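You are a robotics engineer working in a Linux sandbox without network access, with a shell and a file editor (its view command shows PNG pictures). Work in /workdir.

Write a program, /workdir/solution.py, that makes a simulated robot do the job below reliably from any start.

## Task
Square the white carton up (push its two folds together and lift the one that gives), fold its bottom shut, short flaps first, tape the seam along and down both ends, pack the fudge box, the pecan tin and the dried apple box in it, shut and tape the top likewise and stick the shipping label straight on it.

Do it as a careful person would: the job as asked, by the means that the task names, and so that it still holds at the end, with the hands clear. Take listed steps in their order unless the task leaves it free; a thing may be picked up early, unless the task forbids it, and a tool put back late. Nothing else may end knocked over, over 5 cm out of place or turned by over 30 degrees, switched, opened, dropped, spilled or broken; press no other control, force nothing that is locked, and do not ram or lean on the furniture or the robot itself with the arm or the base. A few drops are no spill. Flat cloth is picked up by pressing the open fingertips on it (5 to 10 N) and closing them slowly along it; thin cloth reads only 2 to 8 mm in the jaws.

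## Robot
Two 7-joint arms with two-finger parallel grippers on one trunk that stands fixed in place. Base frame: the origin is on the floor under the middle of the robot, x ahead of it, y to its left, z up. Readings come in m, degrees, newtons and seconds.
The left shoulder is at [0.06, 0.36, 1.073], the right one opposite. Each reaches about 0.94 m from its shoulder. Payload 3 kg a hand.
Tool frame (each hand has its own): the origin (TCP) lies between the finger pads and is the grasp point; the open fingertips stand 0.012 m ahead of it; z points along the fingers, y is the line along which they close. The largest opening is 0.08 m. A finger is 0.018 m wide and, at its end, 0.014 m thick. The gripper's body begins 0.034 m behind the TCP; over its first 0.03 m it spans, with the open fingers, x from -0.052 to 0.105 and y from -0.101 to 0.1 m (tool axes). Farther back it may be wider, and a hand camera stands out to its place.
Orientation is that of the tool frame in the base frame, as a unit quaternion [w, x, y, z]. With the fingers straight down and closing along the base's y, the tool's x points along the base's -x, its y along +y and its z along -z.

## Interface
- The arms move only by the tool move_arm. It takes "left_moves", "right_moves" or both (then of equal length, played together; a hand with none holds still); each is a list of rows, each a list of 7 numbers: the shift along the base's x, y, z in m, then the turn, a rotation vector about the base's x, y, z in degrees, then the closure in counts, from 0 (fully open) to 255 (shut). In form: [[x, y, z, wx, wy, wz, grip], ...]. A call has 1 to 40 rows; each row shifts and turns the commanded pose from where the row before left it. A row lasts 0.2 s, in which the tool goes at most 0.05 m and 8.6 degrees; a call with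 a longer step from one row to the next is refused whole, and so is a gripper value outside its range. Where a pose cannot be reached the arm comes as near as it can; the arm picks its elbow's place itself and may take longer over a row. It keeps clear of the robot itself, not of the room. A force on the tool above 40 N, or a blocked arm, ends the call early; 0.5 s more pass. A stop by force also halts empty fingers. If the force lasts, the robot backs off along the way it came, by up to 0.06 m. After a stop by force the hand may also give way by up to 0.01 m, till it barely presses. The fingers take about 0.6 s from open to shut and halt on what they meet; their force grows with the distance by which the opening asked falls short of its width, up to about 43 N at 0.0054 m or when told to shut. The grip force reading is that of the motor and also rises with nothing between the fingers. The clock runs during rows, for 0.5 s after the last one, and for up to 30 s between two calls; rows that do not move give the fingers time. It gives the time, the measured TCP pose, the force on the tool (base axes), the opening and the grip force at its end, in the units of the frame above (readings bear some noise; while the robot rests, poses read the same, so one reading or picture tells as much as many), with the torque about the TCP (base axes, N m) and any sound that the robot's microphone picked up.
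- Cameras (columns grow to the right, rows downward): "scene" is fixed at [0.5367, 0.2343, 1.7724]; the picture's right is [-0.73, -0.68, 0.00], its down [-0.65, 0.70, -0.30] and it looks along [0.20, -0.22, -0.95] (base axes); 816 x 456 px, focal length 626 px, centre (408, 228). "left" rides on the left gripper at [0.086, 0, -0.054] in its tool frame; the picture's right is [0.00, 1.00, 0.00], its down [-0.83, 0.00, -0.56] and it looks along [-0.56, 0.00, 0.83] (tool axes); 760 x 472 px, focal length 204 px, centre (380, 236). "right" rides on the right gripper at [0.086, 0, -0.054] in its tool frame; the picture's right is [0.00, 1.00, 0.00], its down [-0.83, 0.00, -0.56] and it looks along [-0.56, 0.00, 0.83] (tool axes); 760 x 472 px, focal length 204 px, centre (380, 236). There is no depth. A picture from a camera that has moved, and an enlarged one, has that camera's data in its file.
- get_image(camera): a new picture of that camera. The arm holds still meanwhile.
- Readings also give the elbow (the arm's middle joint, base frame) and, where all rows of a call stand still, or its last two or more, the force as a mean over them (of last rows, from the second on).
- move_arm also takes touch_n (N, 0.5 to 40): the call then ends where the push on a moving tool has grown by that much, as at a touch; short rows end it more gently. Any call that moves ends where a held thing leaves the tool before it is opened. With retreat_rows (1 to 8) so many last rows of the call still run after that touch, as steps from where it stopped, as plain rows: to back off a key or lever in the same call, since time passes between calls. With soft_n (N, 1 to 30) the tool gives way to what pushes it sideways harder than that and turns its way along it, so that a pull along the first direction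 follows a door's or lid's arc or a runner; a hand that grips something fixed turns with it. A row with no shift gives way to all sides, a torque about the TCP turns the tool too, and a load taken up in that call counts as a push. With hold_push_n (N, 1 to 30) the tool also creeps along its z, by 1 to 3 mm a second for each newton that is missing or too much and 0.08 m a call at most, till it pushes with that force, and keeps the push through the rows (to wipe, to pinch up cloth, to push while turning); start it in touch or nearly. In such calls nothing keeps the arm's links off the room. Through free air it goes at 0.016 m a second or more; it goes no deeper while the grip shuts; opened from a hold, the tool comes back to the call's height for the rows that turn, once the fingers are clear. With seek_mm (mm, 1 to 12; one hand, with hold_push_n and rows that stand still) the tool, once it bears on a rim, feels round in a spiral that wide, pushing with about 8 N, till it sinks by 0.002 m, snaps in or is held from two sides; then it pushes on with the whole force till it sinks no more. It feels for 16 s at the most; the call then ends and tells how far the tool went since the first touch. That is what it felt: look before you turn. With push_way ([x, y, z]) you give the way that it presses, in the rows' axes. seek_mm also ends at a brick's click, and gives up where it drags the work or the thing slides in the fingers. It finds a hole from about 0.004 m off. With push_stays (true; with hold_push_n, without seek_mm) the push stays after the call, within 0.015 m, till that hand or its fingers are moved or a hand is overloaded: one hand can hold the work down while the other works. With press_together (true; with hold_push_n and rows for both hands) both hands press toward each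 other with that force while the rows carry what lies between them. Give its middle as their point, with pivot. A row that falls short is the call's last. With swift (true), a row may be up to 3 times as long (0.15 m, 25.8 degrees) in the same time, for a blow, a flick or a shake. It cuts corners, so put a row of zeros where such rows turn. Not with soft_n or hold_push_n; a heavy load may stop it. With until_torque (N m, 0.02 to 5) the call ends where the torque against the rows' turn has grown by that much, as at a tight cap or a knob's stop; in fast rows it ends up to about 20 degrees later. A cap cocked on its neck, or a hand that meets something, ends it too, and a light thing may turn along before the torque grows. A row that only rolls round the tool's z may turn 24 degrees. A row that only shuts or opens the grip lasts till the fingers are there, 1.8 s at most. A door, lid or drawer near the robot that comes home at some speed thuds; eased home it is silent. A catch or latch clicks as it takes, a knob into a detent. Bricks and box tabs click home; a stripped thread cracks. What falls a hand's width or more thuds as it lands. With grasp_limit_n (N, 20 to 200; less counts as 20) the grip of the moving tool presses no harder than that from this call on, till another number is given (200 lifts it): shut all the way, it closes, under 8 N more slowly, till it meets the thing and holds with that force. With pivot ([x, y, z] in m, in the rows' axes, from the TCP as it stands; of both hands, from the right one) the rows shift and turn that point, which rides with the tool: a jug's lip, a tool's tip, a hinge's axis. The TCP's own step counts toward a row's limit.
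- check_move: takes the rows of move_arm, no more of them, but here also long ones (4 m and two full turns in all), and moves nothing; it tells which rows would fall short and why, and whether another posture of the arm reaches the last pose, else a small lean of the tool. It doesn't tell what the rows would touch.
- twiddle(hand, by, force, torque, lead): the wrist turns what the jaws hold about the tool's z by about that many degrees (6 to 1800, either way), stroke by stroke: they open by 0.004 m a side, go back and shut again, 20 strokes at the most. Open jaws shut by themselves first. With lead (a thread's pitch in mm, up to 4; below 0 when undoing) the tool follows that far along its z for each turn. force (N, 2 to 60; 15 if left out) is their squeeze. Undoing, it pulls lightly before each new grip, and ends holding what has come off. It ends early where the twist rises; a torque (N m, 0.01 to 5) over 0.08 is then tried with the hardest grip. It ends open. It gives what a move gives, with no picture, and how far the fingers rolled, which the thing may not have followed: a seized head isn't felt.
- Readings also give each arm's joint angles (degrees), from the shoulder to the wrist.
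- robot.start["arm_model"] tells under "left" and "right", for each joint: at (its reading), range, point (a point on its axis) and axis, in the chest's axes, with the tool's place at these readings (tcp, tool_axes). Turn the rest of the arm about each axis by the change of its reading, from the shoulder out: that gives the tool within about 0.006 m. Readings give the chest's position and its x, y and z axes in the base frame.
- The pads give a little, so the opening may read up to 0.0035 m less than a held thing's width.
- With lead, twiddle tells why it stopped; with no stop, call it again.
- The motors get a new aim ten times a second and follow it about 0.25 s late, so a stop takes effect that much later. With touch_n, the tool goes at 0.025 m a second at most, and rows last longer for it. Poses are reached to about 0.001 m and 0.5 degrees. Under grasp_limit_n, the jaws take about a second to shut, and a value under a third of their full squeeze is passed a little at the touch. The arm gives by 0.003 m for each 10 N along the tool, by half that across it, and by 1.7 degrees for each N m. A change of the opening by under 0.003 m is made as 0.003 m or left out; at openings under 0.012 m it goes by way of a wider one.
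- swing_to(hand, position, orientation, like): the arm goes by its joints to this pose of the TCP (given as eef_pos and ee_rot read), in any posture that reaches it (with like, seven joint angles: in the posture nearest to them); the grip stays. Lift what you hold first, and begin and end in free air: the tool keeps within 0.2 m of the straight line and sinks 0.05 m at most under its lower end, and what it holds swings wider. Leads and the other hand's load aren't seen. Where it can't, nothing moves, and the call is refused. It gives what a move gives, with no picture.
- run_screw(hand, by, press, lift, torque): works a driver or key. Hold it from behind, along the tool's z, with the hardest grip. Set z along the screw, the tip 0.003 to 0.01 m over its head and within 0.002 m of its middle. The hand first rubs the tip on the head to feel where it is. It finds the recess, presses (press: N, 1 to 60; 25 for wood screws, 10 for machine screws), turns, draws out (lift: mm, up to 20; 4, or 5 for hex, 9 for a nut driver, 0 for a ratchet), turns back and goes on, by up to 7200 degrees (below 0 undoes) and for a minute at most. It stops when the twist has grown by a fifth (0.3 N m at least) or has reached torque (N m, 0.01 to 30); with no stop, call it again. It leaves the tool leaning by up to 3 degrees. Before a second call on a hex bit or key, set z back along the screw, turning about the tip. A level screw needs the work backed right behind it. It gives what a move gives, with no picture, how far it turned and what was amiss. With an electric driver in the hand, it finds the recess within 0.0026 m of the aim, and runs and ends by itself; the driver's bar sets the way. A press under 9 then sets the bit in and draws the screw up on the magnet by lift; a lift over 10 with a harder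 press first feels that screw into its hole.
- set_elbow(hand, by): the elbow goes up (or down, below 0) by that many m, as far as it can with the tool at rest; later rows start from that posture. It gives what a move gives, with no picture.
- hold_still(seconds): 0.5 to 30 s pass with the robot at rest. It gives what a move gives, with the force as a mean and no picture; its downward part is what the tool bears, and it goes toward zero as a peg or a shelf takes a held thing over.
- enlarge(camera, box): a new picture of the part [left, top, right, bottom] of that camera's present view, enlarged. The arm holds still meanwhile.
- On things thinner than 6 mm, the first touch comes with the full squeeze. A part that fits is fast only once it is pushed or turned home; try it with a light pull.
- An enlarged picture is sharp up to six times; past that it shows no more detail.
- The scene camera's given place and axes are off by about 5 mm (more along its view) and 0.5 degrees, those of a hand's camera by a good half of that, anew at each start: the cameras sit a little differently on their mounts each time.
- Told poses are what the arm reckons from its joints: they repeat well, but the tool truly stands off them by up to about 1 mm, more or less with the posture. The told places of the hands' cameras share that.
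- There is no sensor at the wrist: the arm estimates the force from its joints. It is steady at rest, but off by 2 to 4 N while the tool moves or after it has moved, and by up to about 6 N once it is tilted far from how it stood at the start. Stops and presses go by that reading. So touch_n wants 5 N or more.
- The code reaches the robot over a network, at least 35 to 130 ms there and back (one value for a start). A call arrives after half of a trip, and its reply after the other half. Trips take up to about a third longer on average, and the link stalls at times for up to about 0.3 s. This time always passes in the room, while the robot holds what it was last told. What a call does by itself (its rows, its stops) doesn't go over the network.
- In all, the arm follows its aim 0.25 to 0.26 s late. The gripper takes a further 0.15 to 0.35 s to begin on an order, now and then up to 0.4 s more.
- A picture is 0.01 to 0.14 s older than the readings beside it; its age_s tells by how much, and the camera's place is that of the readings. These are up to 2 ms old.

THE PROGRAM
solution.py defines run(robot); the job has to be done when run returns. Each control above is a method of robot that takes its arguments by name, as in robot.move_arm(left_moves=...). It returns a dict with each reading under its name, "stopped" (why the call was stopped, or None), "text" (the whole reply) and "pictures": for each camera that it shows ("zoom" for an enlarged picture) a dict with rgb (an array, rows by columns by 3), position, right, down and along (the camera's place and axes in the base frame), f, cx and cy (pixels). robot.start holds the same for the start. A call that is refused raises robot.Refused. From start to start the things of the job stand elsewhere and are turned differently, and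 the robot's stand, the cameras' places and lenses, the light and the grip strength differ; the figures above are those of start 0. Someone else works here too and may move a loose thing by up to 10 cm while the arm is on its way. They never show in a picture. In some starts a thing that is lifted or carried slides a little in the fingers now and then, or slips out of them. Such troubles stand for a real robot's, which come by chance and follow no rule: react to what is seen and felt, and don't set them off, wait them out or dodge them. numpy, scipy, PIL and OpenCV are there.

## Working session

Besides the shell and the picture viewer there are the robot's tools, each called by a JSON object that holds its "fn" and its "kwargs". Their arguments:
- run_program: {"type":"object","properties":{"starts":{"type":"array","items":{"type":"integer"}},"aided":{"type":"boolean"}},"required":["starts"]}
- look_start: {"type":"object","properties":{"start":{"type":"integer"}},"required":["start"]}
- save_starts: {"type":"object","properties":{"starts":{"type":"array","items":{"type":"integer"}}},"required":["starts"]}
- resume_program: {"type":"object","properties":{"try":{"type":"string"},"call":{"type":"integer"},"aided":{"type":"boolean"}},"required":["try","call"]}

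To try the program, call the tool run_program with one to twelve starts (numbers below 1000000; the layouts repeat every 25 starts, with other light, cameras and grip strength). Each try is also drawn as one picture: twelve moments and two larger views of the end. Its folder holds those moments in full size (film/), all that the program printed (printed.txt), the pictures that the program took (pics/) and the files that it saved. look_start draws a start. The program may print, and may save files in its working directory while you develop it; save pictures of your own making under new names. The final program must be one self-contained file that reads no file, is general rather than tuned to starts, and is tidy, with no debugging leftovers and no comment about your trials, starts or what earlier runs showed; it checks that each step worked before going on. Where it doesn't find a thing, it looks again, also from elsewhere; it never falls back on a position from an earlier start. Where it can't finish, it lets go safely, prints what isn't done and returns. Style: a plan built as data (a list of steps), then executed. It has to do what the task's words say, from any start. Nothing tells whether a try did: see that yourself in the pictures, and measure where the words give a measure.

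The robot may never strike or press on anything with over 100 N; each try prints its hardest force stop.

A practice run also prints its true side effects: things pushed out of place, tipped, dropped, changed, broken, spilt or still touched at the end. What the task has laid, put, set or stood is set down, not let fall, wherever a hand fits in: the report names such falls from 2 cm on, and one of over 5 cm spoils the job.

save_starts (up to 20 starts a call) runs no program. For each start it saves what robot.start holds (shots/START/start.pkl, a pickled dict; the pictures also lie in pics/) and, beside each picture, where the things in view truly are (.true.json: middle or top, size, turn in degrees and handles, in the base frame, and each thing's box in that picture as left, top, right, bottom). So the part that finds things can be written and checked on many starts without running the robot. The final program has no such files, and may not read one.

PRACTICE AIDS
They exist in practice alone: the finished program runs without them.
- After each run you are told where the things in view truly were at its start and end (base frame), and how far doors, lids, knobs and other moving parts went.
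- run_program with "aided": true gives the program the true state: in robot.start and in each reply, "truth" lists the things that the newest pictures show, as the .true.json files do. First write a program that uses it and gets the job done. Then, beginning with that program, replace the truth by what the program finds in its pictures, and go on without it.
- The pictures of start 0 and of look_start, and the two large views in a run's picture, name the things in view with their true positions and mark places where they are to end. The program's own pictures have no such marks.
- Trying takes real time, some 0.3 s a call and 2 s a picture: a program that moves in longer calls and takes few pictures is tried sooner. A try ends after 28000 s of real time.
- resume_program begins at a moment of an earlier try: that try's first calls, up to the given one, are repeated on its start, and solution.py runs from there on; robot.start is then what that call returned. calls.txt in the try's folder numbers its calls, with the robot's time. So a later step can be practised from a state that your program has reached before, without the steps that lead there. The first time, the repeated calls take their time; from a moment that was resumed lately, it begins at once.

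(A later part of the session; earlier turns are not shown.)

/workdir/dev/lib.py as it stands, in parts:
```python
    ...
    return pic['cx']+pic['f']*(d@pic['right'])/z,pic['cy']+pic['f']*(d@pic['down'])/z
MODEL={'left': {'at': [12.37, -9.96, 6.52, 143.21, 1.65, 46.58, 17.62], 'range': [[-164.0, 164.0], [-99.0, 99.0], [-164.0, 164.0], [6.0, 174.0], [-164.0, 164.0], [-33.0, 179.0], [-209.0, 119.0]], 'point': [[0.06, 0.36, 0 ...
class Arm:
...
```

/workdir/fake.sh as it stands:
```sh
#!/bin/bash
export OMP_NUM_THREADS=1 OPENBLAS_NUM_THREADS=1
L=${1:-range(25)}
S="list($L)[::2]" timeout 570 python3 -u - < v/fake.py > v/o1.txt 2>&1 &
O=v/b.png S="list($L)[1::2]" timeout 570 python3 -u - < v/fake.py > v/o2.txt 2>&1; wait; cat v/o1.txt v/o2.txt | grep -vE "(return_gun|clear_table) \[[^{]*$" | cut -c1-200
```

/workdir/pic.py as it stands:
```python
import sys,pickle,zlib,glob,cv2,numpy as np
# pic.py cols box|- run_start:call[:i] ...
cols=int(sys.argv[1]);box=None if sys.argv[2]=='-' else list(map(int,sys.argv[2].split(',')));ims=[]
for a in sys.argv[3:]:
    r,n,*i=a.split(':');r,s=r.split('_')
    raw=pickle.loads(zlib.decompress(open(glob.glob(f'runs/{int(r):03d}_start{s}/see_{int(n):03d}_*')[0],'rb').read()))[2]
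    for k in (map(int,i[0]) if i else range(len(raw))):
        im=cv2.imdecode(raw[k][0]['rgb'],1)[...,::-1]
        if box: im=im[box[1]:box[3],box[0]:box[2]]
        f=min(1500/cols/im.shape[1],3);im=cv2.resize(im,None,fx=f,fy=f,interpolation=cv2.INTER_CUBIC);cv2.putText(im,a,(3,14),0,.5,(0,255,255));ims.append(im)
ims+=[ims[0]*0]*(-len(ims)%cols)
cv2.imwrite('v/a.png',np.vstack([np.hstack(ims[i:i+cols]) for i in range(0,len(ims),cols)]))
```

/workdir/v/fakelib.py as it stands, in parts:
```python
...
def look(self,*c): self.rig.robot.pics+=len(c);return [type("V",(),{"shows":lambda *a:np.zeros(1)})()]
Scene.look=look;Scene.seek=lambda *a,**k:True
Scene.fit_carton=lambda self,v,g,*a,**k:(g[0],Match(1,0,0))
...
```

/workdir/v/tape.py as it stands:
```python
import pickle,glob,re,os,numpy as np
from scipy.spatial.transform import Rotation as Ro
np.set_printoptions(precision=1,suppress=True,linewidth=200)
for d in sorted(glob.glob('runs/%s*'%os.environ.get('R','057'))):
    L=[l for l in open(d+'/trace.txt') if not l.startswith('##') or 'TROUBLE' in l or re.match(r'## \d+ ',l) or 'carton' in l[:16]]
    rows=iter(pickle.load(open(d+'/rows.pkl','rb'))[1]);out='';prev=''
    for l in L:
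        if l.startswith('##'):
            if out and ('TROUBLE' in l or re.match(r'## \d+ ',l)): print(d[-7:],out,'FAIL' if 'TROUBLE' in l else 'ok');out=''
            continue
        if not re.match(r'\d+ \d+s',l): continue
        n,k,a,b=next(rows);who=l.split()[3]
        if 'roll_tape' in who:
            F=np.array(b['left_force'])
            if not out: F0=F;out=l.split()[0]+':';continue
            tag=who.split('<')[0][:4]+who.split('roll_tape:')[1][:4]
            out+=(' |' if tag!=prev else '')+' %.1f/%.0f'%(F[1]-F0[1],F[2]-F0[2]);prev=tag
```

```bash
cd /workdir && cut -c1-170 runs/066_start3/log.txt | sed 's/\[0.0, 0.0, 1.0\], //'; R=066 python3 - < v/tape.py; ls runs/066_start3/see*carton* | tail -1
```

```text
5 fold the bottom's long flaps @96 0s
    carton 119 [0.663 0.134 3.336] [87 44 44 89 89]  err [2 1 0 -1 0 -1 1 1] [0.79 0.01 0.01] 
6 tape one half of the bottom @119 237s
    carton 122 [0.661 0.134 3.336] [87 77 76 89 89]  err [1 3 0 -1 -1 2 -0 1] [0.81 0.01 0.  ] 
    carton 126 [0.661 0.134 3.336] [87 90 90 90 90]  err [1 2 0 -1 -4 -0 0 0] [0.81 0.   0.  ] 
    see 129 tape gun [-2 1 0]  
  peek 140 roll_tape ([0.661, 0.174, 1.085], -85.0, [[0.655, 0.245, 1.148]]) ([0.655, 0.245, 0.866], 87.4) [0.668, 0.022, 0.866]
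  peek 151 roll_tape ([0.652, 0.313, 1.057], -86.0, [[0.646, 0.397, 1.101]]) ([0.655, 0.245, 0.866], 87.4) [0.668, 0.022, 0.866]
  peek 155 roll_tape ([0.653, 0.314, 1.057], -86.0, [[0.646, 0.398, 1.101]]) ([0.655, 0.245, 0.866], 87.4) [0.668, 0.022, 0.867]
  peek 159 roll_tape ([0.656, 0.368, 1.022], -89.0, [[0.655, 0.46, 1.046]]) ([0.655, 0.246, 0.866], 87.4) [0.667, 0.022, 0.866]
  peek 170 roll_tape ([0.655, 0.357, 0.973], -89.0, [[0.654, 0.448, 1.001]]) ([0.655, 0.242, 0.866], 87.4) [0.666, 0.019, 0.866]
  peek 174 roll_tape ([0.654, 0.282, 1.017], -89.0, [[0.653, 0.337, 1.094]]) ([0.654, 0.244, 0.866], 87.4) [0.664, 0.02, 0.866]
  peek 178 roll_tape ([0.652, 0.326, 1.016], -89.0, [[0.651, 0.384, 1.092]]) ([0.654, 0.243, 0.866], 87.4) [0.664, 0.02, 0.866]
  peek 182 roll_tape ([0.649, 0.383, 1.027], -89.0, [[0.648, 0.45, 1.095]]) ([0.654, 0.243, 0.866], 87.4) [0.664, 0.02, 0.866]
    carton 189 [0.659 0.132 2.568] [87 90 90 90 90]  err [2 2 1 -1 -0 -0 0 0] [0.9  0.01 0.  ] 
7 turn the carton round @189 325s
    carton 199 [ 0.663  0.133 90.512] [87 90 90 90 90]  err [0 -1 -0 1 -0 -0 0 -90] [0.75 0.02 0.09] BAD
    carton 209 [  0.661   0.133 182.824] [87 90 90 90 90]  err [-3 -2 1 -0 -0 -0 0 -1] [0.91 0.01 0.  ] 
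8 tape the other half of the bottom @209 371s
    carton 214 [0.661 0.133 3.08 ] [87 90 90 90 90]  err [3 2 1 -0 -0 -1 0 0] [0.82 0.   0.  ] 
    see 216 tape gun [-2 1 1]  
  peek 227 roll_tape ([0.663, 0.173, 1.085], -84.0, [[0.656, 0.244, 1.148]]) ([0.667, 0.021, 0.866], 87.4) [0.655, 0.244, 0.866]
  peek 237 roll_tape ([0.654, 0.314, 1.058], -84.0, [[0.646, 0.397, 1.103]]) ([0.667, 0.021, 0.866], 87.4) [0.655, 0.244, 0.866]
  peek 241 roll_tape ([0.654, 0.314, 1.058], -84.0, [[0.646, 0.398, 1.103]]) ([0.667, 0.022, 0.868], [0.0, 0.01, 1.0], 87.4) [0.655, 0.245, 0.866]
  peek 245 roll_tape ([0.656, 0.367, 1.024], -87.0, [[0.652, 0.459, 1.048]]) ([0.669, 0.022, 0.866], 87.4) None
  peek 255 roll_tape ([0.655, 0.359, 0.974], -87.0, [[0.651, 0.45, 1.001]]) ([0.67, 0.019, 0.866], 87.4) None
  peek 259 roll_tape ([0.656, 0.282, 1.018], -86.0, [[0.653, 0.339, 1.094]]) ([0.669, 0.02, 0.866], 87.4) [0.654, 0.243, 0.866]
  peek 263 roll_tape ([0.653, 0.326, 1.017], -86.0, [[0.65, 0.384, 1.092]]) ([0.669, 0.02, 0.866], 87.4) None
  peek 267 roll_tape ([0.65, 0.383, 1.028], -87.0, [[0.647, 0.45, 1.096]]) ([0.669, 0.02, 0.866], 87.4) None
    carton 274 [0.661 0.132 3.848] [87 90 90 90 90]  err [2 1 0 -0 -3 -0 0 0] [0.9  0.01 0.  ] 
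The carton is packed, taped and labelled.
end @274 451s
_start3 137: | -1.2/1 -1.4/1 -0.4/1 -0.8/-1 -0.1/1 1.7/4 3.2/9 | -1.2/5 | 0.0/6 | -0.6/-1 | -1.3/-1 -0.9/0 2.2/-2 2.5/0 3.5/-1 4.4/1 6.1/-1 | 6.6/0 | 6.3/5 | -1.4/-1 | -2.8/1 ok
runs/066_start3/see_274_carton.pk
```

```bash
cd /workdir && python3 pic.py 2 250,100,550,300 66_3:274 && ./fake.sh | tail -120
```

```text
5 station [0.67  0.115 0.   ] D 0.773
   1 clear_table EXC Traceback (most recent call last):
  File "<stdin>", line 17, in <module>
  File "sol", line 1629, in clear_table
  File "sol", line 1420, in make_handy
  File "sol", line 1407, in transfer
  File "sol", line 1354, in approach
  File "sol", line 890, in confirms
  File "sol", line 851, in ballots
AttributeError: 'V' object has no attribute 'colours'

   t 25 3 swings
7 station [0.645 0.185 5.   ] D 0.8
   1 clear_table EXC Traceback (most recent call last):
  File "<stdin>", line 17, in <module>
  File "sol", line 1629, in clear_table
  File "sol", line 1420, in make_handy
  File "sol", line 1407, in transfer
  File "sol", line 1354, in approach
  File "sol", line 890, in confirms
  File "sol", line 851, in ballots
AttributeError: 'V' object has no attribute 'colours'

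   t 24 3 swings
9 station [0.67 0.13 0.  ] D 0.782
   1 clear_table EXC Traceback (most recent call last):
  File "<stdin>", line 17, in <module>
  File "sol", line 1629, in clear_table
  File "sol", line 1420, in make_handy
  File "sol", line 1407, in transfer
  File "sol", line 1354, in approach
  File "sol", line 890, in confirms
  File "sol", line 851, in ballots
AttributeError: 'V' object has no attribute 'colours'

   t 22 3 swings
11 station [0.69 0.11 0.  ] D 0.786
   1 clear_table EXC Traceback (most recent call last):
  File "<stdin>", line 17, in <module>
  File "sol", line 1629, in clear_table
  File "sol", line 1420, in make_handy
  File "sol", line 1407, in transfer
  File "sol", line 1354, in approach
  File "sol", line 890, in confirms
  File "sol", line 851, in ballots
AttributeError: 'V' object has no attribute 'colours'

   t 24 3 swings
13 station [0.68 0.18 0.  ] D 0.822
   1 clear_table EXC Traceback (most recent call last):
  File "<stdin>", line 17, in <module>
  File "sol", line 1629, in clear_table
  File "sol", line 1420, in make_handy
  File "sol", line 1407, in transfer
  File "sol", line 1354, in approach
  File "sol", line 890, in confirms
  File "sol", line 851, in ballots
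AttributeError: 'V' object has no attribute 'colours'

   t 20 3 swings
15 station [0.67 0.13 0.  ] D 0.782
   1 clear_table EXC Traceback (most recent call last):
  File "<stdin>", line 17, in <module>
  File "sol", line 1629, in clear_table
  File "sol", line 1420, in make_handy
  File "sol", line 1407, in transfer
  File "sol", line 1354, in approach
  File "sol", line 890, in confirms
  File "sol", line 851, in ballots
AttributeError: 'V' object has no attribute 'colours'

   t 20 3 swings
17 station [0.595 0.22  0.   ] D 0.789
   1 clear_table EXC Traceback (most recent call last):
  File "<stdin>", line 17, in <module>
  File "sol", line 1629, in clear_table
  File "sol", line 1420, in make_handy
  File "sol", line 1407, in transfer
  File "sol", line 1354, in approach
  File "sol", line 890, in confirms
  File "sol", line 851, in ballots
AttributeError: 'V' object has no attribute 'colours'

   t 20 3 swings
19 station [0.67 0.13 0.  ] D 0.782
   1 clear_table EXC Traceback (most recent call last):
  File "<stdin>", line 17, in <module>
  File "sol", line 1629, in clear_table
  File "sol", line 1420, in make_handy
  File "sol", line 1407, in transfer
  File "sol", line 1354, in approach
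  File "sol", line 890, in confirms
  File "sol", line 851, in ballots
AttributeError: 'V' object has no attribute 'colours'

   t 20 3 swings
21 station [ 0.655  0.13  -5.   ] D 0.771
   1 clear_table EXC Traceback (most recent call last):
  File "<stdin>", line 17, in <module>
  File "sol", line 1629, in clear_table
  File "sol", line 1420, in make_handy
  File "sol", line 1407, in transfer
  File "sol", line 1354, in approach
  File "sol", line 890, in confirms
  File "sol", line 851, in ballots
AttributeError: 'V' object has no attribute 'colours'

   t 26 3 swings
23 station [0.685 0.1   5.   ] D 0.776
   1 clear_table EXC Traceback (most recent call last):
  File "<stdin>", line 17, in <module>
  File "sol", line 1629, in clear_table
  File "sol", line 1420, in make_handy
  File "sol", line 1407, in transfer
  File "sol", line 1354, in approach
  File "sol", line 890, in confirms
  File "sol", line 851, in ballots
AttributeError: 'V' object has no attribute 'colours'

   t 26 3 swings
```

View /workdir/v/a.png

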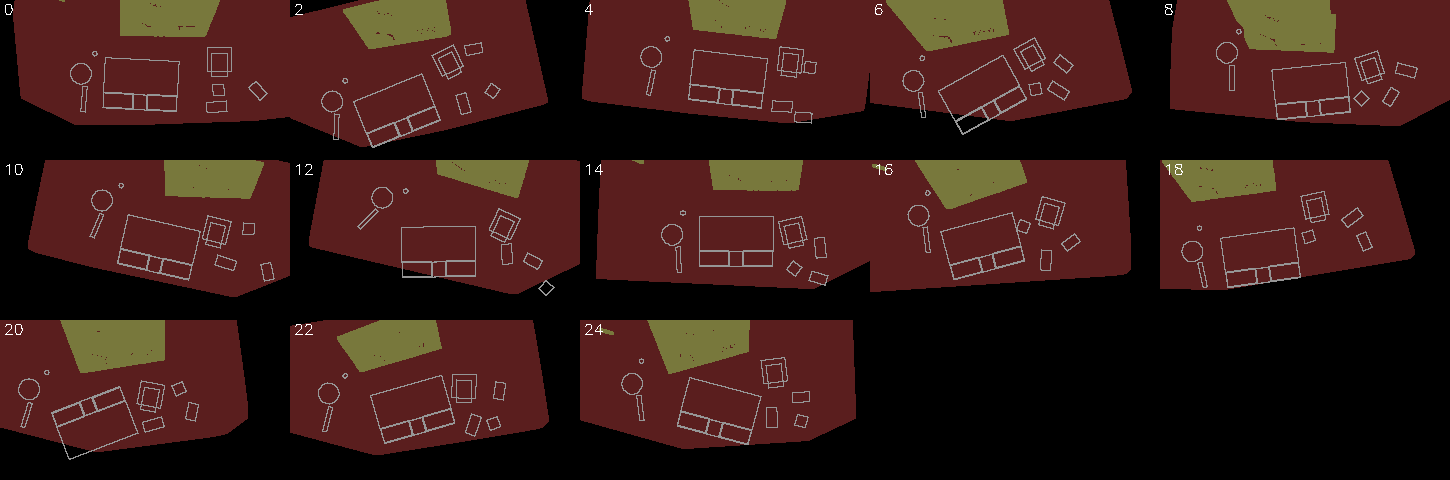

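```bash
cd /workdir && sed -i 's/Scene.look=look;Scene.seek=lambda/Scene.look=look;Scene.confirms=Scene.seek=lambda/' v/fakelib.py && ./fake.sh | grep -v "^ *File\|^$" | tail -130 | cut -c1-190; python3 pic.py 2 280,130,520,300 66_3:274
```

```text
0 station [0.675 0.125 0.   ] D 0.783
   t 840 14 swings 1l 2l 3l 6l 7r 7l 8l 11r 14r 18l 20l 21r
2 station [0.615 0.17  0.   ] D 0.767
   3 stand_up  {'jumpl': [50.637, '[-106 90 79 172 -0 -31 9]', 'stand_up:8'], 'missl': [0.095, '[-106 90 79 172 -0 -31 9] 0.502', 'stand_up:8']}
   6 tape_half  {'missl': [0.003, '[-97 19 107 152 -0 -31 22] 0.384', 'feel:0<roll_tape:14<tape_half:8']}
   t 834 14 swings 1l 1r 2l 7r 8l 11r 12l 15r 18l 21r
4 station [0.67 0.13 0.  ] D 0.782
   t 834 12 swings 1l 1r 2l 3l 6l 7l 7r 8l 11r 14r 18l 20l
6 station [0.655 0.16  0.   ] D 0.79
   t 890 14 swings 1l 2l 2r 6l 7r 11r 14r 18l 20l 21r
8 station [0.67 0.13 0.  ] D 0.782
   t 908 15 swings 1l 1r 2l 3l 6l 7r 8l 10l 11r 15r 18l 20l 21r
10 station [0.68  0.105 5.   ] D 0.775
   t 822 12 swings 1l 2l 6l 8l 10l 15r 18l 20l 21r
12 station [0.69 0.11 0.  ] D 0.786
   14 pack  {'jumpr': [44.512, '[-72 -6 65 154 13 17 -186]', 'carry:11<pack:9']}
   t 802 12 swings 1l 2l 3l 6l 7r 8l 10l 11r 14r 15r 18l 20l
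14 station [0.63  0.095 0.   ] D 0.729
   t 830 13 swings 1l 2l 3l 6l 7r 11r 13r 15r 18l 20l 21r
16 station [0.65  0.165 0.   ] D 0.79
   18 tape_half  {'missl': [0.005, '[-162 -97 95 79 126 87 83] 0.079', 'carry:11<set_down:3<tape_half:9']}
   t 868 12 swings 1l 2l 2r 6l 7r 11r 15r 18l 20l
18 station [0.66  0.185 5.   ] D 0.811
   3 stand_up  {'missl': [0.349, '[-58 49 76 97 162 -31 -86] 0.280', 'stand_up:11'], 'jumpl': [38.893, '[-44 52 65 90 162 -31 -74]', 'stand_up:11']}
   t 887 15 swings 1l 2l 2r 3l 6l 7r 11r 18l 20l
20 station [0.62  0.375 5.   ] D 0.924
   5 fold_long_flaps  {'missr': [0.015, '[25 62 25 68 90 54 117] 0.056', 'fold_long_flaps:22']}
   7 spin  {'missr': [0.016, '[37 80 22 27 -8 43 -206] -0.003', 'spin:15']}
   11 spread_short_flaps  {'missr': [0.014, '[63 80 -74 31 90 80 117] -0.015', 'spread_short_flaps:4']}
   17 fold_long_flaps  {'missr': [0.004, '[25 70 24 64 90 57 117] 0.045', 'fold_long_flaps:22']}
   19 spin  {'missr': [0.032, '[36 82 22 34 -8 34 -207] -0.011', 'spin:15']}
   t 878 18 swings 1l 2r 3l 6l 8l 11r 15r 18l 19r 20l
22 station [0.62  0.195 0.   ] D 0.788
   t 876 12 swings 1l 1r 2l 2r 6l 7r 8l 11r 14r 18l 19r 20l
24 station [0.66 0.14 0.  ] D 0.781
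   t 844 12 swings 1l 1r 2l 2r 6l 7r 11r 15r 18l 20l
1 station [0.68 0.12 0.  ] D 0.784
   t 761 14 swings 1l 1r 2l 3l 6l 7r 8l 10l 11r 17r 18l 20l
3 station [0.66 0.14 0.  ] D 0.781
   t 861 15 swings 1l 1r 2l 3l 6l 7l 7r 8l 11r 15r 18l 20l
5 station [0.67  0.115 0.   ] D 0.773
   t 884 13 swings 1l 1r 2l 2r 3l 6l 7r 8l 10l 11r 13r 14r 15r 18l 20l 21r
7 station [0.645 0.185 5.   ] D 0.8
   t 906 15 swings 1l 2l 3l 6l 7r 8l 10l 11r 12l 15r 18l 20l
9 station [0.67 0.13 0.  ] D 0.782
   t 844 13 swings 1l 1r 2r 3l 6l 7r 8l 10l 11r 14r 17r 18l 20l
11 station [0.69 0.11 0.  ] D 0.786
   t 859 12 swings 1l 2r 6l 7r 8l 10l 11r 15r 18l 20l
13 station [0.68 0.18 0.  ] D 0.822
   t 860 13 swings 1l 2l 2r 6l 8l 11r 18l 20l
15 station [0.67 0.13 0.  ] D 0.782
   t 896 14 swings 1l 2l 3l 6l 7r 7l 8l 11r 15r 18l 20l 21r
17 station [0.595 0.22  0.   ] D 0.789
   t 819 13 swings 1l 2l 3l 7r 8l 11r 12l 14r 18l 19r
19 station [0.67 0.13 0.  ] D 0.782
   t 899 16 swings 1l 2l 3l 6l 7r 8l 10l 11r 18l 20l
21 station [ 0.655  0.13  -5.   ] D 0.771
   t 916 13 swings 1l 1r 2l 2r 6l 7r 8l 11r 14r 15r 18l 19l 20l 21l
23 station [0.685 0.1   5.   ] D 0.776
   t 923 15 swings 1l 1r 2l 2r 5r 6l 7r 8l 10l 13r 18l 20l 21r
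```

```bash
cd /workdir && ls && wc -l src/*.py && cp -r src dev/src_066 && cat src/f_run.py
```

```text
__pycache__
brief.sh
crop.py
dev
devk.py
devu.py
fake.sh
last.sh
lay.py
mk.py
mk.sh
mont.py
pic.py
pics
runs
shots
solution.py
src
start0
tab.py
tr.sh
v
   424 src/a_base.py
   527 src/b_see.py
   215 src/c_poses.py
   372 src/d_hand.py
   443 src/e_job.py
    49 src/f_run.py
  2030 total


# A step that fails is begun again from so many steps back.
Step = namedtuple("Step", "what action arguments back", defaults=[(), 0])
PLAN = [
    Step("find the things", Job.survey),
    Step("make room", Job.clear_table),
    Step("square the carton up", Job.square_up, back=1),
    Step("stand it bottom up", Job.stand_up),
    Step("fold the bottom's short flaps", Job.fold_short_flaps),
    Step("fold the bottom's long flaps", Job.fold_long_flaps, back=1),
    Step("tape one half of the bottom", Job.tape_half),
    Step("turn the carton round", Job.spin),
    Step("tape the other half of the bottom", Job.tape_half),
    Step("lay the carton on its side", Job.lay_down),
    Step("stand it on its bottom", Job.stand_up),
    Step("spread the top's short flaps", Job.spread_short_flaps),
    Step("spread the top's long flaps", Job.spread_long_flaps),
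    *(Step(f"pack the {name}", Job.pack, (name,)) for name in PACKING_ORDER),
    Step("fold the top's short flaps", Job.fold_short_flaps),
    Step("fold the top's long flaps", Job.fold_long_flaps, back=1),
    Step("tape one half of the top", Job.tape_half),
    Step("turn the carton round again", Job.spin),
    Step("tape the other half of the top", Job.tape_half),
    Step("lay the label on the lid", Job.lay_label),
    Step("press the label down", Job.press_label),
    Step("put the tape gun back", Job.return_gun),
]
ATTEMPTS = 6


def run(robot):
    job, index, failures, upset = Job(robot), 0, Counter(), False
    while index < len(PLAN):
        step = PLAN[index]
        try:
            if upset:
                job.recover()
            step.action(job, *step.arguments)
            index, upset = index + 1, False
        except (Trouble, robot.Refused) as trouble:
            print(f"Could not {step.what}: {trouble}.")
            job.let_go()
            failures[index] += 1
            if failures[index] == ATTEMPTS:
                print("Not done: " + "; ".join(later.what for later in PLAN[index:]) + ".")
                return
            index, upset = index - step.back, True
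    print("The carton is packed, taped and labelled.")
```

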